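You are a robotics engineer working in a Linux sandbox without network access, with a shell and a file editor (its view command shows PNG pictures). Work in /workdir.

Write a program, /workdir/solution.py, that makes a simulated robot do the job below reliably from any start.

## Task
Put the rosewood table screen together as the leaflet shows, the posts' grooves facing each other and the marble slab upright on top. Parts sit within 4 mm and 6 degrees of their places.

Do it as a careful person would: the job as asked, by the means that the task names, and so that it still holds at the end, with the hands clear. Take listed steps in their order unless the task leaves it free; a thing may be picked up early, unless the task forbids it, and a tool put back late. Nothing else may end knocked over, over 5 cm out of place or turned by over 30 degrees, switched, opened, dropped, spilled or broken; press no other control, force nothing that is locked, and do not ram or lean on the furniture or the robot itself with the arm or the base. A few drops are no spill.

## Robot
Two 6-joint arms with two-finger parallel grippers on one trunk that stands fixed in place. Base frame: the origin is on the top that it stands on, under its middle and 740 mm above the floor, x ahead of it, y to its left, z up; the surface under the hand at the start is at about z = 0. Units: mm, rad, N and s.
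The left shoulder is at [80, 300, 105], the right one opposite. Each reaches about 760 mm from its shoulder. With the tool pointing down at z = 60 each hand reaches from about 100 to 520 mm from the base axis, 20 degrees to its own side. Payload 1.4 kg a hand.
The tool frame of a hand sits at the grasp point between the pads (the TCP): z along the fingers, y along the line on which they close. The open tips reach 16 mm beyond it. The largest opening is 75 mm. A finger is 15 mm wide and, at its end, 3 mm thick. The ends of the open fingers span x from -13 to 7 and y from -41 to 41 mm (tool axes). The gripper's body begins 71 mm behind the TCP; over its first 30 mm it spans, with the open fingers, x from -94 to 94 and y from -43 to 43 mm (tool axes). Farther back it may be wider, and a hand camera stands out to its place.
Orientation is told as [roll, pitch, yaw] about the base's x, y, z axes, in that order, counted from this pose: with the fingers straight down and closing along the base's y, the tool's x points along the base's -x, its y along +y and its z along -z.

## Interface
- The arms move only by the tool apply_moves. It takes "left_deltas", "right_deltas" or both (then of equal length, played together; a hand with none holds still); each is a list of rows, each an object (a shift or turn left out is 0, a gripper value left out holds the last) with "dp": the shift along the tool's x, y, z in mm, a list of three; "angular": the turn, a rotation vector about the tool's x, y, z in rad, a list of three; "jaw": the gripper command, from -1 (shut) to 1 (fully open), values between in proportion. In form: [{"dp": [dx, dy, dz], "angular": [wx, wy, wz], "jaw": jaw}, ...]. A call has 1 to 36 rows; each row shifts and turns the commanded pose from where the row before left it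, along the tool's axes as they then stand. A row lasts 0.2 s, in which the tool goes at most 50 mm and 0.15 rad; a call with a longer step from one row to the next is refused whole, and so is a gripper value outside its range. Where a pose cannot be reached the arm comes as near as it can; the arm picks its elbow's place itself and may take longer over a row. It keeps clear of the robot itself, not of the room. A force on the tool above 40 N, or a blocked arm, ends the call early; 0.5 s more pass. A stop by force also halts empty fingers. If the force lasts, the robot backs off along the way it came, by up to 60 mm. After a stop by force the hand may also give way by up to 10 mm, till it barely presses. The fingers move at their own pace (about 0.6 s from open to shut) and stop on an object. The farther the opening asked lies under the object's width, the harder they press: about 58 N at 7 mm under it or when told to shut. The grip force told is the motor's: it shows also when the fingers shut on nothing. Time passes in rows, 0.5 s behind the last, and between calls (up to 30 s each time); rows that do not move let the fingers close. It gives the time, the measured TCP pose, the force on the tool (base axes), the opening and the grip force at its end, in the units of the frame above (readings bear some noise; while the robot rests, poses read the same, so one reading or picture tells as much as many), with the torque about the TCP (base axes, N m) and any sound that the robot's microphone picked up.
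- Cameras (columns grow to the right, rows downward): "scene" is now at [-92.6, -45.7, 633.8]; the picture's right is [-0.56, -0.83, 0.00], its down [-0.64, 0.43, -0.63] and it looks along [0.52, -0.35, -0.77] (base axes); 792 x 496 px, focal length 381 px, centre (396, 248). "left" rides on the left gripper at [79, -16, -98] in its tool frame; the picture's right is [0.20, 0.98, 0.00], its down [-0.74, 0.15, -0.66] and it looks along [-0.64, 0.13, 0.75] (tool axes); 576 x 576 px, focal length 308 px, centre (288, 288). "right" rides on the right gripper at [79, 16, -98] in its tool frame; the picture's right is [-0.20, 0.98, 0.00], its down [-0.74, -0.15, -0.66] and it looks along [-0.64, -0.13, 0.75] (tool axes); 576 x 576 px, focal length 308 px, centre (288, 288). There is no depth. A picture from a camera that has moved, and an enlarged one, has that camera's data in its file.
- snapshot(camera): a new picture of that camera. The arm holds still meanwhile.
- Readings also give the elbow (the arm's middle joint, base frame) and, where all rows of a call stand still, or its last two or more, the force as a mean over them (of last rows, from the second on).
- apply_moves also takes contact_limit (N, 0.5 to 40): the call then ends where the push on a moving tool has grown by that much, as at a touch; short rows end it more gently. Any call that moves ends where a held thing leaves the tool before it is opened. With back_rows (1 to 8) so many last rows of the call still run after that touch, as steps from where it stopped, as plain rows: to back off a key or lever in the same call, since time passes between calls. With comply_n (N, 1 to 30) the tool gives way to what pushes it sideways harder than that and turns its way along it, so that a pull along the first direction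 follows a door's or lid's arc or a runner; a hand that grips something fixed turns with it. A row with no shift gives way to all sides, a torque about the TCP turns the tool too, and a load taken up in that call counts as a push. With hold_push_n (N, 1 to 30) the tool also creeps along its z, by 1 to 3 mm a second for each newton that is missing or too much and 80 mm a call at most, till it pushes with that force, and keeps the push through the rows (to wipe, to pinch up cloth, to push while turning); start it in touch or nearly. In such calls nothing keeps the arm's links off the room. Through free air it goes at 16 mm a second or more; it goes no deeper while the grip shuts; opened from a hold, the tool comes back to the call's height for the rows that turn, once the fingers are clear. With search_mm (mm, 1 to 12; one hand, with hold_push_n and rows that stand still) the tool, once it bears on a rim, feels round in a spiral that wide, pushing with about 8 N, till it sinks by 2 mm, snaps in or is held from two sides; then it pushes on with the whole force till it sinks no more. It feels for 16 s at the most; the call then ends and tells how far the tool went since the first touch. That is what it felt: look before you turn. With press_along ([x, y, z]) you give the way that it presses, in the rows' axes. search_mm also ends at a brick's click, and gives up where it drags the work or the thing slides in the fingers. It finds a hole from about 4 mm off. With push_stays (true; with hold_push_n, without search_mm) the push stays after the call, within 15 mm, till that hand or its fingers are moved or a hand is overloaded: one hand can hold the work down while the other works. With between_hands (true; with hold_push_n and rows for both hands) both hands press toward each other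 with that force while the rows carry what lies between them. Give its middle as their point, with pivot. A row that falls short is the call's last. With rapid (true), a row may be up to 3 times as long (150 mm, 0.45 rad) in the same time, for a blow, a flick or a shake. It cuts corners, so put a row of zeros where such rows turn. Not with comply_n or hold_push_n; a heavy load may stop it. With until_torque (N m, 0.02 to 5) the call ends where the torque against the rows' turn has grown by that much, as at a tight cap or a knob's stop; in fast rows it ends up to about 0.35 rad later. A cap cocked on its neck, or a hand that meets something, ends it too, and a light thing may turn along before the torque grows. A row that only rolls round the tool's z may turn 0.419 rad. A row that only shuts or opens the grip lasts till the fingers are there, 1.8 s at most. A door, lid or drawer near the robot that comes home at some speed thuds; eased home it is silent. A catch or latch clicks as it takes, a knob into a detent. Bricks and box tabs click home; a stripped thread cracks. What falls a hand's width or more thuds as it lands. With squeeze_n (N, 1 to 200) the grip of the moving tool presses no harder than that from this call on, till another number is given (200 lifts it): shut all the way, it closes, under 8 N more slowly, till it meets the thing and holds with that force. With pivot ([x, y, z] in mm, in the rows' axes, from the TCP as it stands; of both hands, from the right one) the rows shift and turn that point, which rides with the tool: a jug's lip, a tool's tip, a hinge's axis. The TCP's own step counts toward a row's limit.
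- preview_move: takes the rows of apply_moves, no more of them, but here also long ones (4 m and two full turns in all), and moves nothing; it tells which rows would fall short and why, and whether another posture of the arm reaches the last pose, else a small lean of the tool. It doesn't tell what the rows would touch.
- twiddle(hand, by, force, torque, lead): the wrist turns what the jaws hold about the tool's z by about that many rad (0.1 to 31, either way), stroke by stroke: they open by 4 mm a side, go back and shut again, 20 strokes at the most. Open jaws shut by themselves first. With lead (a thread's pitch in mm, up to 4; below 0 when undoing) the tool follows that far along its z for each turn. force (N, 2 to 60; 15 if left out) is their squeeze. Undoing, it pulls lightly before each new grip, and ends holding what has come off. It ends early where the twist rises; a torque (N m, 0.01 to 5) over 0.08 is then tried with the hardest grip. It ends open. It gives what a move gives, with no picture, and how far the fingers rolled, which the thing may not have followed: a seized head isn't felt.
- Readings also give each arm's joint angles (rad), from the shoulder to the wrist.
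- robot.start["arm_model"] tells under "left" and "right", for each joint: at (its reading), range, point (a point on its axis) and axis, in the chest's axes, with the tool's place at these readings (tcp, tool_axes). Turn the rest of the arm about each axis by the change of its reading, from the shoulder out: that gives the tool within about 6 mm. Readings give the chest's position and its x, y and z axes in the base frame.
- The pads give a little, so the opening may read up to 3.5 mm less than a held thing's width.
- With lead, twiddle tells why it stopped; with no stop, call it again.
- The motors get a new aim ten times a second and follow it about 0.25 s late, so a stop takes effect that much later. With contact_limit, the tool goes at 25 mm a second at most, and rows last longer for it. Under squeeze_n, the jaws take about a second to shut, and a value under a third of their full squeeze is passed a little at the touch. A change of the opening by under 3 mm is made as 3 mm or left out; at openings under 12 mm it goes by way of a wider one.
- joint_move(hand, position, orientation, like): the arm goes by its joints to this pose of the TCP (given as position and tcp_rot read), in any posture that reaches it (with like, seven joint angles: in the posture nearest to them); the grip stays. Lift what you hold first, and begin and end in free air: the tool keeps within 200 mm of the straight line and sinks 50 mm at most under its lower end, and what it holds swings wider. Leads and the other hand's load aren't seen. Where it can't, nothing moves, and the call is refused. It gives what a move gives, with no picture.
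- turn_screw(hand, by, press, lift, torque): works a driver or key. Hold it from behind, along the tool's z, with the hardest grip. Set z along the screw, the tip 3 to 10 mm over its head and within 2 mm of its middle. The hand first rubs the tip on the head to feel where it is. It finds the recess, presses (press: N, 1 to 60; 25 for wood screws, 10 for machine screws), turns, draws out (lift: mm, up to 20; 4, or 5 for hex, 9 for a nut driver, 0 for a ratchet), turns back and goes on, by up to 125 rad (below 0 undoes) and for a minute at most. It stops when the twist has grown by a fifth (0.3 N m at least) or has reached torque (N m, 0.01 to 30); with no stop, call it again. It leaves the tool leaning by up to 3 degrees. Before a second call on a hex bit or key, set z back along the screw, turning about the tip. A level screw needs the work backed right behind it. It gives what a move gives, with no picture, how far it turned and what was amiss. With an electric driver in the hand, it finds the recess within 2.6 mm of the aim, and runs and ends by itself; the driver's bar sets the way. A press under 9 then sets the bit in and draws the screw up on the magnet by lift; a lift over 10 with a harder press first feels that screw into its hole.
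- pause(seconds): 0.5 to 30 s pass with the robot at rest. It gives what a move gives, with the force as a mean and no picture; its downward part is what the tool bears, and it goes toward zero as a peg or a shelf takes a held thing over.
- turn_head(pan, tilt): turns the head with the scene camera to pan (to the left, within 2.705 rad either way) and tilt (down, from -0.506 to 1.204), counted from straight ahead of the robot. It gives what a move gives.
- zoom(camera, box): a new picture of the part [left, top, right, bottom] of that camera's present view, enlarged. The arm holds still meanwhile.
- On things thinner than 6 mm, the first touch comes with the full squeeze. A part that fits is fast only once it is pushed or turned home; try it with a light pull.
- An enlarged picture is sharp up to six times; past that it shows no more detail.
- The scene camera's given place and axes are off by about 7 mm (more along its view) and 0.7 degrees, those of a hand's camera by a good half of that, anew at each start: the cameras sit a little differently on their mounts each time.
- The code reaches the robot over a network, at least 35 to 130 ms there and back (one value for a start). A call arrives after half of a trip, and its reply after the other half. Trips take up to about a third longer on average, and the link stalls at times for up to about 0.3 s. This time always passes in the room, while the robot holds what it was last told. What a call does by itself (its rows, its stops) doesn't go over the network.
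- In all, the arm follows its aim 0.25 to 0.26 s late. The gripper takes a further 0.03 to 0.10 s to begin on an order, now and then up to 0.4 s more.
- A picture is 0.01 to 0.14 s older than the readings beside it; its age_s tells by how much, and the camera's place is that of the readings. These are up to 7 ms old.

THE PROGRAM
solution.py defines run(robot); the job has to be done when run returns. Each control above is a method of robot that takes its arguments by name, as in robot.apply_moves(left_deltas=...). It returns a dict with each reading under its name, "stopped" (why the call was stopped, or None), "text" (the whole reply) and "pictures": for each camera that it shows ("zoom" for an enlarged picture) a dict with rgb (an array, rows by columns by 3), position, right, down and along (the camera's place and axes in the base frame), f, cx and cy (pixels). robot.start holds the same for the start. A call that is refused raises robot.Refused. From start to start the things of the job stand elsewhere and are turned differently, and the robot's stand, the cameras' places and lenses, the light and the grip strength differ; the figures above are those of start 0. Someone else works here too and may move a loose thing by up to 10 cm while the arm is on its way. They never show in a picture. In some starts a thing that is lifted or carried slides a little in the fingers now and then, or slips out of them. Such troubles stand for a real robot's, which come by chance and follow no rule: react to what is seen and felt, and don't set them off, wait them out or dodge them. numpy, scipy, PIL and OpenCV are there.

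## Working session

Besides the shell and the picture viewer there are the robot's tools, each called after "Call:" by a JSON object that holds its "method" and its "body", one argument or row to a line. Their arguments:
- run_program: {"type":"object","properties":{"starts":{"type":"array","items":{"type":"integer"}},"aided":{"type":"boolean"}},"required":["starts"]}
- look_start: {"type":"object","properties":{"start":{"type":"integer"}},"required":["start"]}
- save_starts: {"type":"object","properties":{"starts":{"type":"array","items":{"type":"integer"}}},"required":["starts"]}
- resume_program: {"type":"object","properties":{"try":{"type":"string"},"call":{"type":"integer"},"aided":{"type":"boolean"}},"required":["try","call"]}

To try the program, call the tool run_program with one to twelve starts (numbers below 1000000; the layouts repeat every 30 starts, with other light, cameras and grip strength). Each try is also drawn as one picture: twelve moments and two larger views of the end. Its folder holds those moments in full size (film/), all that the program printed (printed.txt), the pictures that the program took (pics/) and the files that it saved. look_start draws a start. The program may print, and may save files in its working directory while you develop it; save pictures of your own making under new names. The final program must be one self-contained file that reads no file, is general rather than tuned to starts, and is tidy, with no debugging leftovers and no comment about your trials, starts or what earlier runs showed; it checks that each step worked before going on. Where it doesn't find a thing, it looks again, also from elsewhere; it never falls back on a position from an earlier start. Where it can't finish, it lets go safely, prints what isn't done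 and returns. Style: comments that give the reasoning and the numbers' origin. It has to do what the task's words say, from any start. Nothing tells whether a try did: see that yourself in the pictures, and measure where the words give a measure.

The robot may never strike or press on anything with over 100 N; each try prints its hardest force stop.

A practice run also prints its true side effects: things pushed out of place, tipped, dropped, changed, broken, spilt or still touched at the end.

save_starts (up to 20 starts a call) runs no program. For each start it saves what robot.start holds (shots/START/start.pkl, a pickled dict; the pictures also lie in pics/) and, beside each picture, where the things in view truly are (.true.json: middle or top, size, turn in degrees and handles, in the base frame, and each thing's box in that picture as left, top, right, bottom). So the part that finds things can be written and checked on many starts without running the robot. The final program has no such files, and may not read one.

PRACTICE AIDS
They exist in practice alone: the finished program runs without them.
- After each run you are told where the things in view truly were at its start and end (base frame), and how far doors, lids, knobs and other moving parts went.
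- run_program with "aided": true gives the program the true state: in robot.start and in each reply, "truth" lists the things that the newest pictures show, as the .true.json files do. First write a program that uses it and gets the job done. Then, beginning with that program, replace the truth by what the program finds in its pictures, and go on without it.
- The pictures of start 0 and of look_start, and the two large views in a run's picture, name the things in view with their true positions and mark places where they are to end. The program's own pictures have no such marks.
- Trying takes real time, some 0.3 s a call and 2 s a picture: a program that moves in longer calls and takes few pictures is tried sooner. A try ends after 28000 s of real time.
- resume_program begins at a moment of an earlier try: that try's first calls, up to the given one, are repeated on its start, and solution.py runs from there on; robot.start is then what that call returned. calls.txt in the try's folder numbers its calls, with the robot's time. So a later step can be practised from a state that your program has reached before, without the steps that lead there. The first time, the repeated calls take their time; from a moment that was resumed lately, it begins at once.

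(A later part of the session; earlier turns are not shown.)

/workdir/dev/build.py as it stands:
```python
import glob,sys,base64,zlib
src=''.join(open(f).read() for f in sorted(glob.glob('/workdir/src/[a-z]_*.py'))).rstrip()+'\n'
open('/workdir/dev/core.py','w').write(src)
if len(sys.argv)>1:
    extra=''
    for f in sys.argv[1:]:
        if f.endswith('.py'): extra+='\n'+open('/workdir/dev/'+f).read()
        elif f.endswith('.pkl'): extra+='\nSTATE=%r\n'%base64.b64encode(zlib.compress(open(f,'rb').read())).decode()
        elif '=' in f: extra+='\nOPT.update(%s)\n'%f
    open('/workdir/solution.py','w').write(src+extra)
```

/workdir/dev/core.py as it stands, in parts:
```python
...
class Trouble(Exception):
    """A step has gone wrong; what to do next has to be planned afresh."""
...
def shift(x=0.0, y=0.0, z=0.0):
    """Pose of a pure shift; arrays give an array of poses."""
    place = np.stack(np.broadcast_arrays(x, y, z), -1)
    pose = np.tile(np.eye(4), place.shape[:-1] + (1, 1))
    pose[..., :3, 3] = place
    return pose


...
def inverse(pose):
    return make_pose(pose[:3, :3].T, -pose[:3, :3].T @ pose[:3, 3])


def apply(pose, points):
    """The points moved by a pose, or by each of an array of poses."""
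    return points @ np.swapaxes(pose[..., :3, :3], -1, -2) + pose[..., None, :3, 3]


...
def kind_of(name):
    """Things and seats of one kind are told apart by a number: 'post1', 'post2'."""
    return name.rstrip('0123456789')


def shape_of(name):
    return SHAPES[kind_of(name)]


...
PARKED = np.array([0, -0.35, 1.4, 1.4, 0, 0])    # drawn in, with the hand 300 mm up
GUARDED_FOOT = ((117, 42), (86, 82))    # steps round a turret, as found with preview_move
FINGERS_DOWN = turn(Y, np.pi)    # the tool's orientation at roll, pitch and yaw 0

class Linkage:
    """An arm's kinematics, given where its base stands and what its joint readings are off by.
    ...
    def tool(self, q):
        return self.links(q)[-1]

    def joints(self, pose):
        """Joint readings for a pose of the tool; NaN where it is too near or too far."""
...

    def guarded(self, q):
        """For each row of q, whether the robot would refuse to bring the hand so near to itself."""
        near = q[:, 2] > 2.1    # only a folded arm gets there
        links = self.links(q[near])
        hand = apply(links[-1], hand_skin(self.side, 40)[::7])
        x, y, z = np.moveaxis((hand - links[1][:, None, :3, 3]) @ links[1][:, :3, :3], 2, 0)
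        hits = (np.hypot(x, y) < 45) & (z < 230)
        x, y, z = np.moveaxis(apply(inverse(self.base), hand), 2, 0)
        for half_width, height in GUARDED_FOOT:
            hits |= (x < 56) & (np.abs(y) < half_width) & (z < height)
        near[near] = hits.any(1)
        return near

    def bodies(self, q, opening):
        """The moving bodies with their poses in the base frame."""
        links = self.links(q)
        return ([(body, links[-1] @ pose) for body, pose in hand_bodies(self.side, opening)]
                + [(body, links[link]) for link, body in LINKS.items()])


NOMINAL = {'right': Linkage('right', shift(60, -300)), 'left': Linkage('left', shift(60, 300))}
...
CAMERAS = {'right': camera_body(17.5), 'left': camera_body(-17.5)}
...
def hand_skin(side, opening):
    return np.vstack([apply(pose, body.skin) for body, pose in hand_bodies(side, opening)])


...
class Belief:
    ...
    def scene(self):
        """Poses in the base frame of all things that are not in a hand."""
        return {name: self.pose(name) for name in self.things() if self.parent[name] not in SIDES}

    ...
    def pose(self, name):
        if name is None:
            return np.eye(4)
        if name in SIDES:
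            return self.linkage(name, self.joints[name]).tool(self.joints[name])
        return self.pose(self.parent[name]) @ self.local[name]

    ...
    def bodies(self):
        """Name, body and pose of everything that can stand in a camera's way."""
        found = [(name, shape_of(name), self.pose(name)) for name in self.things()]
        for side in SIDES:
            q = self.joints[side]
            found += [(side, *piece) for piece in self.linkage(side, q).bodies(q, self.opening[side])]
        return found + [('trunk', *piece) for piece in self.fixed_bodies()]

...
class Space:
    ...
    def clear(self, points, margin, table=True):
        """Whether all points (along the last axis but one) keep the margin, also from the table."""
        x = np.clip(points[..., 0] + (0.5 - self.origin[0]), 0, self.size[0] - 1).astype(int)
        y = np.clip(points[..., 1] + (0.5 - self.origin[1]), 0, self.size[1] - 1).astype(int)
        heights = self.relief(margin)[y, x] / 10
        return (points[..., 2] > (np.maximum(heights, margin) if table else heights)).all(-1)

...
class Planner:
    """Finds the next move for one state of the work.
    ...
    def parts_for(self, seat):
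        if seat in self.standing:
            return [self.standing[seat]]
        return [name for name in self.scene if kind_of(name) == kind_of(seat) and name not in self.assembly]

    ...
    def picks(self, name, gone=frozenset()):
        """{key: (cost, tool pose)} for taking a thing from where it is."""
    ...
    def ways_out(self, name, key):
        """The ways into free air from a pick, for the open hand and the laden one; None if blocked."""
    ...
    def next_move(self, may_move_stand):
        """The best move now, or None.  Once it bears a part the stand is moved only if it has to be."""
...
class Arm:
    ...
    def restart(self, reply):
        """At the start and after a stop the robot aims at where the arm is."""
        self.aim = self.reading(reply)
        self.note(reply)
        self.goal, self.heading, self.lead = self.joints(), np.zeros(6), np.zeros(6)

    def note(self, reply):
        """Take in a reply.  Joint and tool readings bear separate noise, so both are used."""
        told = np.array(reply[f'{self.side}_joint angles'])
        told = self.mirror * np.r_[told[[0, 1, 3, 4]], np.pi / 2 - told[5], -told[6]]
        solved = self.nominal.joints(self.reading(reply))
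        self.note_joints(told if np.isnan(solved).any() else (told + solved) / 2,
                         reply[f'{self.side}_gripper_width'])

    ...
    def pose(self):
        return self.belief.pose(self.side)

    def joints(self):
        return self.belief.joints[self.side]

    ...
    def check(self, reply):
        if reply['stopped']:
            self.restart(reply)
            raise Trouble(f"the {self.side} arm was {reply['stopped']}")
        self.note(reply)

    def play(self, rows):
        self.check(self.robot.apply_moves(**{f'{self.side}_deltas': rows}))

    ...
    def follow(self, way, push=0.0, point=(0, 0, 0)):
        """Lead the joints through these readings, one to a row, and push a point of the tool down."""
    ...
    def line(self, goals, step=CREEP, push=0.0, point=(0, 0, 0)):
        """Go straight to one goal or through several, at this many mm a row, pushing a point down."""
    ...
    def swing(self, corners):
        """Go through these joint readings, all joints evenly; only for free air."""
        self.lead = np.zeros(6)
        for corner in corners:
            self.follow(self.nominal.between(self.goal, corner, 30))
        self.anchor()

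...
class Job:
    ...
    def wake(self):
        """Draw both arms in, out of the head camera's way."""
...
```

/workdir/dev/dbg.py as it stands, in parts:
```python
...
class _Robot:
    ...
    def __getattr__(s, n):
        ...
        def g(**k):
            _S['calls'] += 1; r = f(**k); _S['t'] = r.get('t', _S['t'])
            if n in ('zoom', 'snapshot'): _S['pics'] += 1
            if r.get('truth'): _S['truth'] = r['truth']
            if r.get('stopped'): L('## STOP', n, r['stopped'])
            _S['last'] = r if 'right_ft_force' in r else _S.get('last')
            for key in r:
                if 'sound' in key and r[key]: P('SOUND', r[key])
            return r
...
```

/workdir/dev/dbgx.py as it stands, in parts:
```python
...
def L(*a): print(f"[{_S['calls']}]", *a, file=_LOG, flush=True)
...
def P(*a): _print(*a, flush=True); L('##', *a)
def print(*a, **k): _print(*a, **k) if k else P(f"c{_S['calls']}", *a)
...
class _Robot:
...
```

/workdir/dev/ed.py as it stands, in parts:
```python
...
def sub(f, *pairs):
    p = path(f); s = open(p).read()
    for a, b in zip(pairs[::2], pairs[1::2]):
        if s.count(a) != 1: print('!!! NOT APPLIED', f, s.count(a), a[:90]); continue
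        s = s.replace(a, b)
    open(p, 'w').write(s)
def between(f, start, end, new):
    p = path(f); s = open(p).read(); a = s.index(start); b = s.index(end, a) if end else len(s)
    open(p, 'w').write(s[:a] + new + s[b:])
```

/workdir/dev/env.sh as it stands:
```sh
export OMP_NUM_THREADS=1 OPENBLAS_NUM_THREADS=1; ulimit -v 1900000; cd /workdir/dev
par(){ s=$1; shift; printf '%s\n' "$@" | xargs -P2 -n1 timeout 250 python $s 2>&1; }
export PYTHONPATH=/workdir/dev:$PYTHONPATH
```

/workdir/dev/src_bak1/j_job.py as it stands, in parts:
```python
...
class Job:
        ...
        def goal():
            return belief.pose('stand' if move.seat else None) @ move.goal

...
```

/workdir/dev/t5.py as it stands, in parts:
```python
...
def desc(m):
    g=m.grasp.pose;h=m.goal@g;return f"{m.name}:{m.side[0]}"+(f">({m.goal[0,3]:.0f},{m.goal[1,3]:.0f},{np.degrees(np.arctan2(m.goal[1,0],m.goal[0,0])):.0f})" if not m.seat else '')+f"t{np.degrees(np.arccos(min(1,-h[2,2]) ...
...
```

```bash
cd /workdir/dev; . ./env.sh; ls ../runs/035_start4/film; cat ../runs/035_start4/calls.txt; cat ../runs/035_start4/log.txt | tail -5; python - <<'E'
from PIL import Image
import glob
fs=sorted(glob.glob('/workdir/runs/035_start4/film/*'))
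im=Image.open('/workdir/runs/035_start4/film.png'); print(im.size)
w,h=im.size
im.crop((0,int(h*0.55),w,h)).save('/tmp/a.png')
E
```

```text
00_0s.png
01_0s.png
02_6s.png
03_6s.png
04_6s.png
05_11s.png
06_11s.png
07_17s.png
08_17s.png
09_17s.png
10_18s.png
11_18s.png
1 1.4 s apply_moves
2 3.2 s apply_moves
3 3.9 s joint_move
4 4.0 s snapshot
5 5.6 s apply_moves
6 7.1 s apply_moves
7 7.9 s joint_move
8 7.9 s snapshot
9 11.1 s apply_moves
10 14.7 s apply_moves
11 15.8 s apply_moves
12 16.6 s joint_move
13 17.6 s apply_moves
[0]    swing right [0.01, -0.35, 1.4, 1.4, 0.0, 0.0] err mrad [ -2.    8.  -12.5   7.7   7.7  -0.4]
[0]    swing left [-0.01, -0.35, 1.4, 1.4, 0.0, 0.0] err mrad [-0.9  4.6 -5.6 13.2 -3.7  2.6]
[0]    swing left [-1.51, 0.0, 2.1, 0.9, 0.99, 1.44] err mrad [  2.   47.9  24.7 -20.    5.1   4.9]
[0] ##  [190.7, 19.6, 114.2] [1.511, -0.063, 0.0, 2.094, 0.892, 2.552, 1.431] [1.4, 0.7, 8.9] aim [189.7  19.4 101.4] ["left joints allow a turn about the tool's z of: [2.269, -0.524]"]
(1280, 1000)
```

View /tmp/a.png

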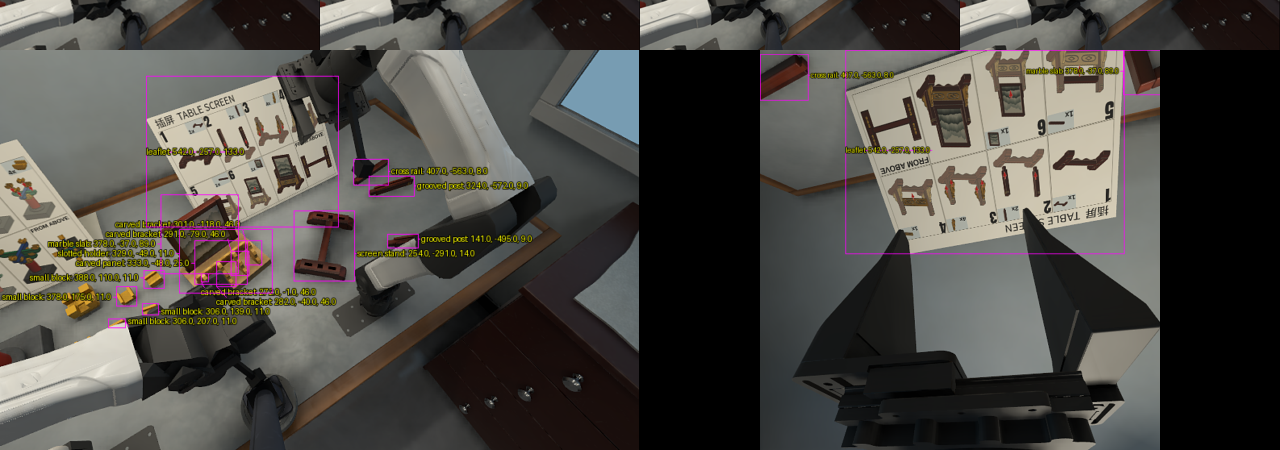

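```bash
cd /workdir/dev; . ./env.sh; python - <<'E'
from PIL import Image
import numpy as np
ims=[]
for f in ('/workdir/runs/035_start4/film/11_18s.png','/workdir/runs/035_start4/film/05_11s.png'):
    im=Image.open(f).convert('RGB'); w,h=im.size; print(w,h)
    c=im.crop((int(w*.17),int(h*.58),int(w*.55),h)); a=(255*(np.array(c)/255)**0.55).astype(np.uint8)
    ims.append(Image.fromarray(a).resize((c.width*2,c.height*2),Image.LANCZOS))
o=Image.new('RGB',(sum(i.width for i in ims),ims[0].height)); x=0
for i in ims: o.paste(i,(x,0)); x+=i.width
o.save('/tmp/a.png')
E
```

```text
640 400
640 400
```

View /tmp/a.png

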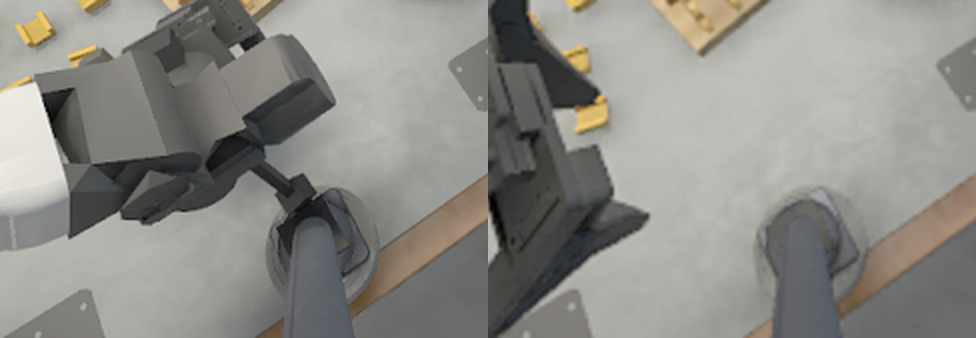

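```bash
cd /workdir/dev; . ./env.sh; python build.py >/dev/null; python - <<'E'
from core import *
np.set_printoptions(precision=1,suppress=True)
for q in ([-1.509, 0.004, 2.098, 0.898, 0.991, 1.44],[-1.511,-0.063,2.094,0.892,0.981,1.431]):
    q=np.array(q); L=NOMINAL['left']; T=L.tool(q); print('tcp',T[:3,3], 'axes',T[:3,:3].T.round(2).tolist())
    for b,p in L.bodies(q,75):
        s=apply(p,b.skin); r=np.hypot(s[:,0]+15,s[:,1]); k=r.argmin(); print(len(s), 'nearest to trunk axis',r[k].round(),s[k], 'lowest', s[s[:,2].argmin()])
E
cat ../runs/035_start4/printed.txt | head -5; grep -n "TRUNK" ../src/*.py | head
```

```text
tcp [192.6  22.2  96.3] axes [[-0.54, -0.02, -0.84], [0.01, 1.0, -0.03], [0.84, -0.03, -0.54]]
703 nearest to trunk axis 166.0 [139.3  61.1 122.6] lowest [204.   62.1  80.7]
776 nearest to trunk axis 154.0 [138.6 -13.9 125. ] lowest [203.2 -15.8  83.2]
912 nearest to trunk axis 58.0 [ 40.8  15.1 211.8] lowest [143.6  66.5 119.7]
242 nearest to trunk axis 59.0 [43.7 -6.2 85.4] lowest [55.6 17.1 67.8]
180 nearest to trunk axis 237.0 [ 15.9 235.4 385.7] lowest [ 77.9 246.   74.9]
176 nearest to trunk axis 62.0 [ 47.1  -0.8 290.1] lowest [ 64.1  22.8 251.8]
202 nearest to trunk axis 53.0 [ 38.3   2.9 337.6] lowest [ 60.6  61.2 183.9]
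tcp [190.9  19.8 114.2] axes [[-0.55, -0.08, -0.83], [0.02, 0.99, -0.1], [0.84, -0.07, -0.54]]
703 nearest to trunk axis 165.0 [138.1  60.9 138. ] lowest [202.6  58.4  95.9]
776 nearest to trunk axis 152.0 [136.7 -13.7 145.6] lowest [201.2 -19.1 103.8]
912 nearest to trunk axis 59.0 [ 39.6  22.2 230.7] lowest [142.4  66.  134.7]
242 nearest to trunk axis 57.0 [ 41.7  -8.  106. ] lowest [53.7 14.  86.8]
180 nearest to trunk axis 251.0 [ 48.9 242.3  77.3] lowest [ 73.7 314.   72.8]
176 nearest to trunk axis 62.0 [ 45.8  12.  309.5] lowest [ 63.   32.8 269.7]
202 nearest to trunk axis 53.0 [ 37.8   2.3 280.1] lowest [ 59.8  65.6 199.1]
 [190.7, 19.6, 114.2] [1.511, -0.063, 0.0, 2.094, 0.892, 2.552, 1.431] [1.4, 0.7, 8.9] aim [189.7  19.4 101.4] ["left joints allow a turn about the tool's z of: [2.269, -0.524]"]
Traceback (most recent call last):
../src/c_body.py:125:TRUNK = Body([rod((-5, 0), 58, Z, (0, 40)), rod((-15, 0), 45, Z, (0, 300))], 30)
../src/d_belief.py:183:        return [(TRUNK, np.eye(4))] + [(TURRET, self.local[f'{side} base']) for side in SIDES]
```

```bash
cd /workdir/dev; . ./env.sh; cat > x4.py <<'E'
def run(robot):
    robot = _Robot(robot)
    job = Job(robot); job.wake(); arm = job.arms['left']
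    q = np.array([-1.509, 0.004, 2.098, 0.898, 0.991, 1.44])
    arm.swing([np.r_[q[0], PARKED[1:]], q - [0, 0.3, 0, 0, 0, 0], q])
    start = arm.pose()
    def show(tag, r):
        P(tag, r['left_position'], r['left_ft_force'], 'aim', arm.aim[:3, 3], [l[-40:] for l in r['text'].split('\n') if ':' not in l[:22] or 'allow' in l][:3])
    orig = arm.check
    def check(r): orig(r); show('', r)
    arm.check = check
    T = arm.aim
    P(robot.preview_move(left_deltas=[{'dp': (T[:3, :3].T @ np.array([0, 0, -2.0])).tolist()}] * 25)['text'][-300:])
    for z in (-13.5, -24.5, -30, -35, -13.5, 0):
        arm.line(shift(z=z) @ start)
E
cat dbg.py x4.py > dbgx.py; python build.py dbgx.py
```

```text
(no output)
```

Call:
{"method": "run_program", "body": {
  "starts": [70],
  "aided": true
}}

```text
start 70: the program ran to its end; ended at 26 s after 19 calls; force stops 0; side effects: none; picture: runs/036_start70/film.png
truly, at the start (base frame, mm): screen stand middle [274.0, -70.0, 14.0], turned -143.0 degrees; grooved post middle [154.0, -277.0, 9.0], turned 82.0 degrees; grooved post middle [254.0, -309.0, 9.0], turned 113.0 degrees; carved bracket middle [245.0, 257.0, 46.0], turned 152.0 degrees; carved bracket middle [226.0, 222.0, 46.0], turned 152.0 degrees; carved bracket middle [207.0, 187.0, 46.0], turned 152.0 degrees; carved bracket middle [188.0, 152.0, 46.0], turned 152.0 degrees; carved panel middle [259.0, 182.0, 25.0], turned -118.0 degrees; cross rail middle [15.0, -136.0, 8.0], turned 9.0 degrees; marble slab middle [300.0, 160.0, 89.0], turned -118.0 degrees; small block middle [338.0, 360.0, 11.0], turned -76.0 degrees; small block middle [328.0, 425.0, 11.0], turned 10.0 degrees; small block middle [256.0, 389.0, 11.0], turned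 -99.0 degrees; slotted holder middle [256.0, 184.0, 11.0], turned -118.0 degrees; leaflet middle [543.0, -117.0, 133.0], turned -84.0 degrees; large cap block middle [363.0, 510.0, 18.0], turned -82.0 degrees
truly, at the end (base frame, mm): screen stand middle [274.0, -70.0, 14.0], turned -143.0 degrees; grooved post middle [154.0, -277.0, 9.0], turned 82.0 degrees; grooved post middle [254.0, -309.0, 9.0], turned 113.0 degrees; cross rail middle [15.0, -136.0, 8.0], turned 9.0 degrees; marble slab middle [300.0, 160.0, 89.0], turned -118.0 degrees; slotted holder middle [256.0, 184.0, 11.0], turned -118.0 degrees; small block middle [188.0, 389.0, 11.0], turned -102.0 degrees; leaflet middle [543.0, -117.0, 133.0], turned -84.0 degrees; small block middle [256.0, 457.0, 11.0], turned -87.0 degrees
every row is in reach
 [190.3, 22.5, 80.2] [-0.6, 0.4, 1.3] aim [190.   22.7  76.5] ["rn about the tool's z of: [1.92, -0.524]"]
 [190.3, 22.5, 80.1] [-0.4, -0.8, 1.0] aim [189.9  22.8  65.4] ["bot's body; short by 3.0 mm and 0.0 rad)", "urn about the tool's z of: [0.0, -0.524]"]
 [190.3, 22.5, 80.1] [-0.6, 0.0, 1.4] aim [189.9  22.8  59.9] ["urn about the tool's z of: [0.0, -0.524]"]
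 [190.3, 22.6, 80.0] [0.1, -0.4, 1.0] aim [189.9  22.9  54.9] ["urn about the tool's z of: [0.0, -0.524]"]
 [190.0, 21.9, 100.5] [1.1, -0.5, -0.6] aim [190.2  21.2  83.8] ["n about the tool's z of: [2.269, -0.524]"]
 [190.0, 23.1, 114.1] [1.1, -0.8, -1.2] aim [190.2  21.5  97.4] ["n about the tool's z of: [2.443, -0.524]"]
```

```bash
cd /workdir/dev; . ./env.sh; cat > x4.py <<'E'
def run(robot):
    robot = _Robot(robot)
    job = Job(robot); job.wake(); arm = job.arms['left']
    q = np.array([-1.509, 0.004, 2.098, 0.898, 0.991, 1.44])
    arm.swing([np.r_[q[0], PARKED[1:]], q - [0, 0.3, 0, 0, 0, 0], q])
    start = NOMINAL['left'].tool(q); texts = []
    orig = arm.check
    def check(r): orig(r); texts.extend(l for l in r['text'].split('\n') if not l.startswith(('left', 'right', 'chest', 'head', 't:')))
    arm.check = check
    for dx, dy in ((0, 0), (6, 0), (12, 0), (18, 0), (24, 0), (0, 20), (0, 40), (0, 60), (0, -30), (-10, 0)):
        arm.swing([NOMINAL['left'].joints(shift(dx, dy, 25) @ start)]); texts.clear()
        arm.follow([NOMINAL['left'].joints(shift(dx, dy, z) @ start) for z in np.arange(25, -42, -3.0)])
        s = apply(NOMINAL['left'].tool(arm.joints()), CAMERAS['left'].skin); k = s[:, 2].argmin()
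        P(dx, dy, 'tcp', NOMINAL['left'].tool(arm.joints())[:3, 3], 'cam low', s[k], 'min x', s[s[:, 0].argmin()], 'F', _S['last']['left_ft_force'], [t[:330] for t in texts if (dx, dy) == (0, 0) or 'short' in t and print(t[-50:], end='')])
        arm.restart(_S['last']); arm.follow([NOMINAL['left'].joints(shift(z=z) @ NOMINAL['left'].tool(arm.joints())) for z in (10, 20, 30)])
E
cat dbg.py x4.py > dbgx.py; python build.py dbgx.py
```

```text
(no output)
```

Call:
{"method": "run_program", "body": {
  "starts": [70],
  "aided": true
}}

```text
start 70: the program ran to its end; ended at 91 s after 52 calls; force stops 0; side effects: none; picture: runs/037_start70/film.png
truly, at the start (base frame, mm): screen stand middle [274.0, -70.0, 14.0], turned -143.0 degrees; grooved post middle [154.0, -277.0, 9.0], turned 82.0 degrees; grooved post middle [254.0, -309.0, 9.0], turned 113.0 degrees; carved bracket middle [245.0, 257.0, 46.0], turned 152.0 degrees; carved bracket middle [226.0, 222.0, 46.0], turned 152.0 degrees; carved bracket middle [207.0, 187.0, 46.0], turned 152.0 degrees; carved bracket middle [188.0, 152.0, 46.0], turned 152.0 degrees; carved panel middle [259.0, 182.0, 25.0], turned -118.0 degrees; cross rail middle [15.0, -136.0, 8.0], turned 9.0 degrees; marble slab middle [300.0, 160.0, 89.0], turned -118.0 degrees; small block middle [338.0, 360.0, 11.0], turned -76.0 degrees; small block middle [328.0, 425.0, 11.0], turned 10.0 degrees; small block middle [256.0, 389.0, 11.0], turned -99.0 degrees; slotted holder middle [256.0, 184.0, 11.0], turned -118.0 degrees; leaflet middle [543.0, -117.0, 133.0], turned -84.0 degrees; large cap block middle [363.0, 510.0, 18.0], turned -82.0 degrees
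truly, at the end (base frame, mm): screen stand middle [274.0, -70.0, 14.0], turned -143.0 degrees; grooved post middle [154.0, -277.0, 9.0], turned 82.0 degrees; grooved post middle [254.0, -309.0, 9.0], turned 113.0 degrees; carved bracket middle [188.0, 152.0, 46.0], turned 151.0 degrees; cross rail middle [15.0, -136.0, 8.0], turned 9.0 degrees; marble slab middle [300.0, 160.0, 89.0], turned -118.0 degrees; slotted holder middle [256.0, 184.0, 11.0], turned -118.0 degrees; small block middle [188.0, 389.0, 11.0], turned -102.0 degrees; leaflet middle [543.0, -117.0, 133.0], turned -84.0 degrees; small block middle [256.0, 457.0, 11.0], turned -87.0 degrees
0 0 tcp [190.9  22.   80.4] cam low [53.9 17.3 51.9] min x [41.9 -6.  69.6] F [-0.1, -0.3, 1.8] []
6 0 tcp [198.7  22.1  80. ] cam low [61.7 17.1 51.5] min x [49.8 -6.3 69. ] F [0.3, 0.6, 1.1] []
12 0 tcp [205.3  23.6  56.2] cam low [68.3 19.  27.6] min x [56.3 -4.4 45.1] F [-0.3, -0.2, 2.2] []
18 0 tcp [210.7  23.   54.9] cam low [73.7 18.6 26.5] min x [61.8 -4.8 44. ] F [0.4, -0.4, 1.5] []
24 0 tcp [215.3  23.2  55.2] cam low [78.3 18.3 26.9] min x [66.4 -5.2 44.4] F [-0.5, -0.7, 0.8] []
0 20 tcp [192.2  40.7  77. ] cam low [55.  35.7 49.1] min x [43.2 12.5 66.9] F [0.1, 0.4, 1.0] []
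0 40 tcp [194.2  62.6  56.9] cam low [57.5 57.  27.4] min x [45.5 33.6 45. ] F [-1.0, 0.6, 1.8] []
0 60 tcp [192.4  83.4  56.4] cam low [55.3 78.2 28.3] min x [43.5 54.7 45.8] F [0.2, 0.6, 1.2] []
0 -30 tcp [191.5  -9.   80. ] cam low [ 54.4 -14.2  52.1] min x [ 42.6 -37.5  69.8] F [-0.9, 0.1, 2.1] []
-10 0 tcp [182.6  21.6 110. ] cam low [45.8 16.4 80.8] min x [33.8 -6.8 98.4] F [0.7, 0.2, 1.2] []
```

```bash
cd /workdir/dev; . ./env.sh; cp -r ../src src_bak8; cat /tmp/t5_all.txt | cut -c1-30 | tr '\n' ';'; grep -c . /tmp/t5_all.txt; grep -i -E "stuck|error" /tmp/t5_all.txt | cut -c1-200; cat ed.py | head -30; sed -n 150,200p dbg.py; sed -n 1,200p ../src/a_geometry.py | grep -E "^def |^class |    def |\"\"\"" | cut -c1-150
```

```text
1 27s 502MB 12 S:r>(360,-200,-;0 27s 536MB 14 S:r>(320,-300,-;2 24s 449MB 14 S:r>(300,-180,1;3 34s 465MB 13 S:r>(260,0,-90);4 41s 541MB 14 S:r>(300,-220,1;5 37s 524MB 13 S:r>(240,-100,-;6 34s 532MB 16 S:r>(320,-360,-;7 34s 499MB 14 S:r>(280,-180,0;8 29s 490MB 13 S:r>(300,-220,-;10 44s 473MB 4 S:r>(240,-40,-9;11 29s 432MB 14 S:r>(240,0,90);12 52s 597MB 15 S:r>(300,-280,;9 186s 485MB 22 S:r>(320,-140,;13 39s 496MB 12 S:r>(300,-240,;14 44s 498MB 15 rail:r>(310,-7;16 33s 530MB 11 S:r>(320,-200,;15 98s 520MB 9 rail:r>(310,-19;17
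10 44s 473MB 4 S:r>(240,-40,-90)t20 p2:rt63 p2:rt48 STUCK3
15 98s 520MB 9 rail:r>(310,-190,0)t0 S:r>(240,-100,15)t0 p2:r>(309,-355,57)t18 p2:rt63 rail:r>(280,-250,45)t0 rail:r>(310,-280,-45)t15 rail:r>(310,-310,0)t0 rail:r>(310,-340,-15)t0 STUCK8
def path(f): return f if '/' in f else '/workdir/src/' + f + ('' if f.endswith('.py') else '.py')
def sub(f, *pairs):
    p = path(f); s = open(p).read()
    for a, b in zip(pairs[::2], pairs[1::2]):
        if s.count(a) != 1: print('!!! NOT APPLIED', f, s.count(a), a[:90]); continue
        s = s.replace(a, b)
    open(p, 'w').write(s)
def between(f, start, end, new):
    p = path(f); s = open(p).read(); a = s.index(start); b = s.index(end, a) if end else len(s)
    open(p, 'w').write(s[:a] + new + s[b:])
    return o
def _save(job, path):
    try: _pk.dump(dict(job=_dump(job), belief=_dump(job.belief), arms=_dump(job.arms), calls=_S['calls']), open(path, 'wb'))
    except Exception as e: P('save failed', repr(e))
def _restore(d, robot, job=None):
    d = _load(d); j = d['job']
    if job is not None: job.__dict__.update(vars(j)); j = job
    j.belief = d['belief']; j.arms = d['arms']; _S['calls'] = d['calls']
    for x in (j.eyes, *j.arms.values()): x.robot = robot; x.belief = j.belief
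    j.eyes.arms = j.arms; j.robot = robot; j.room.belief = j.belief
    for k, a in j.arms.items():
        a.nominal = NOMINAL[k]
        if not hasattr(a, 'goal'): a.goal = a.nominal.joints(a.aim); a.heading = np.zeros(6); a.lead = np.zeros(6)
        if np.isscalar(j.belief.load[k]): j.belief.load[k] = NO_LOAD
    return j
STATE = None
_run = run
def run(robot):
    R = _Robot(robot)
    globals().update({k: v for k, v in OPT.items() if k.isupper()})
    if STATE:
        d = _pk.loads(_zl.decompress(_b64.b64decode(STATE)))
        Job.__init__ = lambda s, r: _restore(d, r, s) and None
        Job.wake = lambda s: None
        if not OPT.get('stock'):
            _w, _t = Job.withdraw, Job.take_stock
            def _once(s): Job.withdraw, Job.take_stock = _w, _t
            Job.withdraw = lambda s: None; Job.take_stock = _once
    try: _run(R)
    except Exception as e: P('EXC', repr(e)); L(_tb.format_exc()); isinstance(e, (Trouble, SystemError)) or print(''.join(_tb.format_tb(e.__traceback__)[-2:])[-400:])
    _pk.dump(_OV, open('ov.pkl', 'wb')); _pk.dump(_OBS, open('obs.pkl', 'wb'))
    P(*_S.get('seq', [])); P(f"end calls {_S['calls']} pics {_S['pics']} real {_tm.time() - _S['t0']:.0f}s sim {_S['t']:.0f}s")
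"""Put the rosewood table screen together.
"""
class Trouble(Exception):
    """A step has gone wrong; what to do next has to be planned afresh."""
def shift(x=0.0, y=0.0, z=0.0):
    """Pose of a pure shift; arrays give an array of poses."""
def turn(axis, angle):
    """Pose of a pure turn about a coordinate axis; an array gives an array of poses."""
def make_pose(rotation, place=(0, 0, 0)):
def twist(motion):
def untwist(pose):
def inverse(pose):
def apply(pose, points):
    """The points moved by a pose, or by each of an array of poses."""
def adjoint(pose):
    """Matrix that carries a twist from the pose's own frame to its parent's."""
def gap(a, b):
    """Distance and angle between two poses."""
def straight(a, b, step, angle=0.1):
    """Poses on the straight way from a to b, without a, at most a step and an angle apart."""
def unit(vectors):
def box(xs, ys, zs):
def prism(outline, axis, ends):
def rod(centre, radius, axis, ends):
    """Eight-sided stand-in for a cylinder."""
def chamfered(half_x, half_y, zs, below=(0, 0), above=(0, 0)):
    """Upright bar whose ends are chamfered by (width, height)."""
def both(solids, axis):
    """The solids and their mirror images."""
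def faces_of(solids):
    """Outward face planes, an array of solids by faces by 4, filled up with repeats."""
class Body:
    """Solids with their faces, and a skin of points about a step apart for clearance checks."""
    def __init__(self, solids, step):
    def holds(self, points, grow=0.0):
    def hides(self, eye, points, grow=0.0, beyond=1.0):
        """Whether it meets the lines of sight to the points, lengthened `beyond` times."""
class Shape(Body):
    """A thing's body, with sample points along the edges that a camera can see.
    """
    def __init__(self, solids, colour, holes=(), rounded=(), step=2.0):
```

```bash
cd /workdir/dev; . ./env.sh; cat t5.py; python - <<'E'
from ed import *
between('c_body', "    def guarded(self, q):", "    def bodies(self, q, opening):", '''    def guarded(self, q):
        """For each row of q, whether the robot would refuse to bring the hand so near to itself.

        It goes by its readings.  Only an arm that is folded, or turned to the trunk, gets there.
        """
        nominal = NOMINAL[self.side]
        near = (q[:, 2] > 2.1) | (q[:, 0] * np.sign(nominal.base[1, 3]) < -1.0)
        links = nominal.links(q[near])
        hand = apply(links[-1], hand_skin(self.side, 40)[::7])
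        x, y, z = np.moveaxis((hand - links[1][:, None, :3, 3]) @ links[1][:, :3, :3], 2, 0)
        hits = (np.hypot(x, y) < 45) & (z < 230)
        x, y, z = np.moveaxis(hand, 2, 0)
        for radius, height in GUARDED_TRUNK:
            hits |= (np.hypot(x, y) < radius) & (z < height)
        for half_width, height in GUARDED_FOOT:
            hits |= (x < nominal.base[0, 3] + 56) & (np.abs(y - nominal.base[1, 3]) < half_width) & (z < height)
        near[near] = hits.any(1)
        return near

''')
sub('c_body', "GUARDED_FOOT = ((117, 42), (86, 82))    # steps round a turret, as found with preview_move\n",
"""# Steps round a turret and round the trunk that the robot keeps a hand out of: half width and
# height, found by moving the hand until it was held back.
GUARDED_FOOT, GUARDED_TRUNK = ((117, 42), (86, 82)), ((62, 58), (46, 87))
""")
sub('h_arm', """            raise Trouble(f"the {self.side} arm was {reply['stopped']}")
        self.note(reply)
""", """            raise Trouble(f"the {self.side} arm was {reply['stopped']}")
        if 'short by' in reply['text']:
            self.restart(reply)
        self.note(reply)
""", '"""At the start and after a stop the robot aims at where the arm is."""', '"""At the start, after a stop and after falling short, the robot aims at where the arm is."""')
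sub('./dbg.py', "            if r.get('stopped'): L(", "            if 'short by' in r.get('text', ''): P('SHORT', _S['calls'], [l[:200] for l in r['text'].split('\\n') if 'short by' in l][:1])\n            if r.get('stopped'): L(")
E
sleep 200; cut -c1-400 /tmp/t5_all.txt | awk '{print $1,$2,$4,$NF}' | sort -n | tr '\n' ';'
```

```text
import time,sys
from core import *
import k0,pickle;from lay import *
def world(s,seed=0):
    r=pickle.load(open(f'/workdir/shots/{s}/start.pkl','rb'));P=poses(s)
    if 'post2' not in P: P['post2']=shift(280,-430,0)@turn(Z,1.5)@RESTS['post'][0]
    if 'leaflet1' not in P:
        c=P['stand'][:2,3];P['leaflet1']=shift({19:385,7:500,16:480,12:450,22:440}.get(s,470),c[1])@turn(Z,-np.pi/2)
    q={h:NOMINAL[h].joints(k0.read(r,h)) for h in SIDES};parked={h:np.r_[q[h][0],PARKED[1:]] for h in SIDES}
    reach=np.vstack([apply(T,b.corners) for h in SIDES for qq in (q[h],parked[h]) for b,T in NOMINAL[h].bodies(qq,75)])
    room=Room(Belief(),parked,reach);room.widen(P)
    return P,room
def desc(m):
    g=m.grasp.pose;h=m.goal@g;return f"{m.name}:{m.side[0]}"+(f">({m.goal[0,3]:.0f},{m.goal[1,3]:.0f},{np.degrees(np.arctan2(m.goal[1,0],m.goal[0,0])):.0f})" if not m.seat else '')+f"t{np.degrees(np.arccos(min(1,-h[2,2]))):.0f}"+(f"d{m.drop}" if m.drop else '')
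def play(s,stop=99):
    P,room=world(s);standing={};filled=set();out=[];t=time.time();n=0
    for it in range(22):
        if len(filled)==9: break
        pl=Planner(room,P,standing,filled,[])
        if it==stop: return pl
        m=pl.next_move(n<4)
        if m is None: out.append(f'STUCK{it}');break
        out.append(desc(m))
        if m.name=='stand': P=pl.moved('stand',m.goal).scene;n+=1
        else:
            P={**P,m.name:m.goal}
            if m.seat:
                standing[m.seat]=m.name;L=inverse(P['stand'])@m.goal
                if min(gap(L,SEATS[m.seat]@y)[1] for y in SYMMETRIES[kind_of(m.name)])<.1: filled.add(m.seat)
    import resource;print(s,'%.0fs %dMB'%(time.time()-t,resource.getrusage(0).ru_maxrss/1e3),len(out),' '.join(out).replace('bracket','b').replace('post','p').replace('stand','S'),flush=True)
    return pl
if __name__=='__main__':
  for s in map(int,sys.argv[1:]): play(s)
0 27s 14 slab:rt58;1 27s 12 slab:rt58;2 24s 14 slab:rt58;3 34s 13 slab:rt82;4 41s 14 slab:rt58;5 37s 13 slab:rt58;6 34s 16 slab:rt58;7 34s 14 slab:rt58;8 29s 13 slab:rt58;9 186s 22 rail:r>;10 44s 4 STUCK3;11 29s 14 slab:rt82;12 52s 15 slab:rt58;13 39s 12 slab:rt58;14 44s 15 slab:rt58;15 98s 9 STUCK8;16 33s 11 slab:lt82;17 29s 16 slab:rt58;18 55s 9 STUCK8;19 27s 13 slab:rt58;20 29s 13 slab:rt58;21 40s 15 slab:rt58;22 44s 14 slab:rt58;23 33s 13 slab:rt58;24 46s 5 STUCK4;25 30s 13 slab:rt58;26 59s 5 STUCK4;27 48s 15 slab:lt58;
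```

```bash
cd /workdir/dev; . ./env.sh; sleep 20; grep -E "^(9|10|15|18|24|26|27|28|29) " /tmp/t5_all.txt | cut -c1-420; python build.py >/dev/null; cat > t6.py <<'E'
import sys,t5
from core import *
np.set_printoptions(precision=1,suppress=True,linewidth=200)
s,n=map(int,sys.argv[1:3]); pl=t5.play(s,n)
print({k:(v@[*shape_of(k).centre,1])[:2].round().tolist() for k,v in pl.scene.items() if kind_of(k) in('post','rail','stand','holder')}, pl.next_seats)
G=Linkage.guarded
for guard in (1,0):
    Linkage.guarded=G if guard else lambda s,q:np.zeros(len(q),bool)
    p=Planner(pl.room,pl.scene,pl.standing,pl.filled,[])
    for name in p.parts_for(p.next_seats[0]):
        pk=p.picks(name); ok=[k for k in pk if p.ways_out(name,k)]
        print('guard',guard,name,'picks',len(pk),'with way',len(ok))
    m=p.next_move(True); print('  move',m and t5.desc(m), m and NOMINAL[m.side].joints(m.hand).round(2), m and m.hand[:3,3])
    if m and not guard:
        L=NOMINAL[m.side]
        for tag,h in (('pick',m.hand),('goal',m.goal@m.grasp.pose)):
            q=L.joints(h); lk=L.links(q); pts=apply(h,hand_skin(m.side,40)); u=apply(inverse(lk[1]),pts); b=pts-L.base[:3,3]
            k=np.where(u[:,2]<230,np.hypot(u[:,0],u[:,1]),999).argmin(); kk=b[:,0].argmin()
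            print('   ',tag,'guarded',G(L,q[None]),'upper',np.hypot(*u[k,:2]).round(),u[k],'foot',b[kk], 'lowest in foot', b[(b[:,0]<56)&(abs(b[:,1])<117)][:,2].min(initial=999))
E
(python t6.py 10 3; python t6.py 24 4) > /tmp/o1 & (python t6.py 26 4; python t6.py 18 8) > /tmp/o2; wait; cat /tmp/o1 /tmp/o2
```

```text
10 44s 473MB 4 S:r>(240,-40,-90)t20 p2:rt63 p2:rt48 STUCK3
9 186s 485MB 22 S:r>(320,-140,0)t0 p2:rt63 p2:rt48 rail:r>(340,-310,135)t15 rail:r>(310,-340,165)t0 rail:r>(340,-340,75)t0 rail:r>(340,-340,105)t15 rail:r>(310,-250,-120)t0 rail:r>(310,-310,120)t0 rail:r>(340,-340,75)t15 rail:r>(340,-340,105)t15 rail:r>(310,-250,-120)t0 rail:r>(310,-310,120)t0 rail:r>(340,-340,75)t15 rail:r>(340,-340,105)t15 rail:r>(310,-250,-120)t0 rail:r>(310,-310,120)t0 rail:r>(340,-340,75)t15 rai
15 98s 520MB 9 rail:r>(310,-190,0)t0 S:r>(240,-100,15)t0 p2:r>(309,-355,57)t18 p2:rt63 rail:r>(280,-250,45)t0 rail:r>(310,-280,-45)t15 rail:r>(310,-310,0)t0 rail:r>(310,-340,-15)t0 STUCK8
18 55s 505MB 9 p1:r>(317,-598,-115)t0 p1:rt55 rail:r>(310,-580,60)t15 p2:r>(291,-456,40)t18 p2:r>(291,-486,40)t27 p2:r>(305,-243,-95)t18 rail:r>(340,-580,60)t15 rail:r>(310,-610,-15)t0 STUCK8
24 46s 504MB 5 S:r>(280,-160,180)t0 p2:rt63 p2:rt48 rail:r>(370,-370,0)t0 STUCK4
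27 48s 507MB 15 S:l>(260,140,-60)t0 p1:l>(86,140,146)t20 p1:rt55 p2:r>(238,-4,-27)t0 p2:rt63 p2:rt48 b3:lt40 b4:lt30 b1:l>(250,290,-75)t34 b1:lt0 b2:l>(220,410,105)t24 b2:lt0 panel:lt30d16 rail:lt30 slab:lt58
26 59s 456MB 5 S:r>(240,-80,-105)t0 p2:rt55 rail:r>(340,-190,90)t15 rail:r>(340,-250,0)t0 STUCK4
29 28s 501MB 12 p1:r>(437,-303,-82)t18 p1:rt55 p2:r>(265,-462,32)t0 p2:rt55 p2:rt36 b1:rt55 b2:rt20 b4:rt10 b3:rt10 panel:rt22d8 rail:rt30 slab:rt58
28 41s 501MB 4 S:r>(280,-160,0)t0 p2:rt63 p2:rt48 STUCK3
{'stand': [240.0, -40.0], 'post1': [154.0, -277.0], 'post2': [240.0, 38.0], 'holder': [256.0, 184.0], 'rail': [15.0, -136.0]} ['post1']
guard 1 post1 picks 1 with way 0
  move None None None
guard 0 post1 picks 1 with way 1
  move post1:r>(170,-230,112)t20 [ 0.8 -0.2  2.5  1.1 -0.2  0.6] [ 154.1 -276.    23.7]
    pick guarded [ True] upper 32.0 [ 31.   -5.9 -45.1] foot [43.3 42.7 72.8] lowest in foot 40.10234199735943
    goal guarded [ True] upper 41.0 [ 38.6 -12.8 -71. ] foot [ 39.3 102.9  47.6] lowest in foot 34.8375465329025
{'stand': [280.0, -160.0], 'post1': [190.0, -340.0], 'post2': [358.0, -160.0], 'holder': [309.0, 18.0], 'rail': [379.0, -343.0]} ['post1']
guard 1 post1 picks 16 with way 12
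  move post1:rt63 [ 0.1  0.   2.4  1.1 -0.3  0.6] [ 179.1 -350.2   24.3]
guard 0 post1 picks 16 with way 15
  move post1:rt63 [ 0.1  0.   2.4  1.1 -0.3  0.6] [ 179.1 -350.2   24.3]
    pick guarded [False] upper 76.0 [ 44.1 -61.4  65.2] foot [ 67.9 -57.6 157.6] lowest in foot 999.0
    goal guarded [False] upper 51.0 [  50.4   -5.9 -112.5] foot [ 89.  123.2 173.5] lowest in foot 999.0
{'stand': [240.0, -80.0], 'post1': [161.0, -315.0], 'post2': [260.0, -5.0], 'holder': [230.0, 143.0], 'rail': [340.0, -250.0]} ['post1']
guard 1 post1 picks 2 with way 0
  move None None None
guard 0 post1 picks 2 with way 2
  move post1:r>(183,-257,97)t20 [ 0.5 -0.2  2.6  1.1 -0.2  0.6] [ 161.4 -314.1   23.7]
    pick guarded [ True] upper 31.0 [ 28.  -14.3 -45.2] foot [ 51.4 -56.3 150.8] lowest in foot 140.76995239804958
    goal guarded [ True] upper 42.0 [ 39.4 -15.  -68.7] foot [63.9 93.5 47.6] lowest in foot 999.0
{'stand': [300.0, -360.0], 'post1': [375.0, -340.0], 'post2': [225.0, -380.0], 'holder': [183.0, -67.0], 'rail': [310.0, -580.0]} ['bracket2', 'bracket3', 'bracket4']
guard 1 bracket1 picks 59 with way 26
guard 1 bracket2 picks 39 with way 18
guard 1 bracket3 picks 12 with way 4
  move bracket1:rt10 [ 1.6 -0.3  2.3  1.2 -0.2  1.4] [ 133.8 -119.    80.1]
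guard 0 bracket1 picks 59 with way 26
guard 0 bracket2 picks 39 with way 18
guard 0 bracket3 picks 12 with way 4
  move bracket1:rt10 [ 1.6 -0.3  2.3  1.2 -0.2  1.4] [ 133.8 -119.    80.1]
    pick guarded [False] upper 119.0 [118.4 -12.6 -21.3] foot [-39.  159.1 137.5] lowest in foot 999.0
    goal guarded [False] upper 64.0 [ 63.1   7.8 -23. ] foot [ 80.7  28.3 129.5] lowest in foot 999.0
```

```bash
cd /workdir/dev; . ./env.sh; tail -28 ../runs/030_start87/solution.py | cut -c1-220; head -c 700 ../runs/029_start87/printed.txt; ./lg 28_start70 0 140 "fit|line|jaw|settled|credit" | head
```

```text
    _pk.dump(_OV, open('ov.pkl', 'wb')); _pk.dump(_OBS, open('obs.pkl', 'wb'))
    P(*_S.get('seq', [])); P(f"end calls {_S['calls']} pics {_S['pics']} real {_tm.time() - _S['t0']:.0f}s sim {_S['t']:.0f}s")

def run(robot):
    import re
    r = robot.start; rnd = np.random.default_rng(0); out = []
    for side in SIDES:
        N = NOMINAL[side]
        T0 = make_pose(Rotation.from_euler('xyz', r[side + '_tcp_rot']).as_matrix(), r[side + '_position']) @ FINGERS_DOWN
        q0 = N.joints(T0); n = 0
        while n < 220:
            q = rnd.uniform(JOINT_LOW + 0.06, JOINT_HIGH - 0.06); q[0] = rnd.uniform(-2.2, 2.2); T = N.tool(q)
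            if T[2, 2] > -0.15 or not 15 < T[2, 3] < 240 or np.abs(N.joints(T) - q).max() > 1e-6 or np.isnan(N.joints(T)).any(): continue
            P_ = apply(T, hand_skin(side, 30)[::5])
            if P_[:, 2].min() < 0 or T[0, 3] < -40: continue
            cs = [np.array([-15, 0]), N.base[:2, 3]]
            d = [np.linalg.norm(P_[:, :2] - c, axis=1) for c in cs]; k = int(d[1].min() < d[0].min())
            if d[k].min() > 50: continue
            away = np.r_[unit(P_[d[k].argmin(), :2] - cs[k] + 0.3 * (P_[:, :2].mean(0) - cs[k])), 0]
            poses = shift(*(np.arange(31)[::-1, None] * 4.0 * away).T) @ T
            qs = N.joints(poses)
            if (slack(qs) < 0.04).any(): continue
            pre = N.tool(np.linspace(q0, qs[0], 7))[:-1]; pre[0] = T0
            allp = np.concatenate([pre, poses]); ms = [untwist(inverse(a) @ b).tolist() for a, b in zip(allp, allp[1:])]
            try: t = robot.preview_move(**{side + '_deltas': [{'dp': m[:3], 'angular': m[3:]} for m in ms]})['text']
            except robot.Refused as e: t = 'refused ' + str(e)
            out.append((side, k, qs, t)); n += 1
    _pk.dump(out, open('probe.pkl', 'wb'))
[53.8, 115.8, 67.6] [-0.066, 0.478, 0.688] [0.934, -0.585, 0.0, 2.623, 1.002, 1.098, 1.662]
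{'stopped': None, 'text': "left hand would fall short: row 3, 4, 5, 6, 7, 8, 9 (row 3: the arm would meet the robot's body; short by 4.0 mm and 0.0 rad; no clear posture reaches the last pose from here; it does with the tool turned by [0.0, 0.244, -0.105] rad about the base axes)", 'left hand would fall short': "row 3, 4, 5, 6, 7, 8, 9 (row 3: the arm would meet the robot's body; short by 4.0 mm and 0.0 rad; no clear posture reaches the last pose from here; it does with the tool turned by [0.0, 0.244, -0.105] rad about the base axes)", 'pictures': {}}
every row is in reach
every row is in reach
t: 183[8] ## take stock
[29] ## c29 55s plan(26s) stand:r -> ([240.0, -40.0], -90) tilt 20 drop 0
[49] ## c49 113s plan(26s) stand:r -> ([240.0, -40.0], -90) tilt 20 drop 0
[75] ## c75 158s plan(11s) post1:r -> ([229.0, -231.0], -70) tilt 18 drop 0
[102] ## c102 195s plan(10s) post1:r -> post2 tilt 55 drop 0
[137] ## c137 246s plan(1s) post2:r -> ([171.0, -230.0], 146) tilt 20 drop 0
 [3.5, 42.8, 61.5]]), array([[-3.2, -39.8, 59.9]]), array([[-1. , -35.5, 53.3]]), array([[0., 0., 128.]])]
 try: _run(R)
 ~~~~^^^
 job.work()
```

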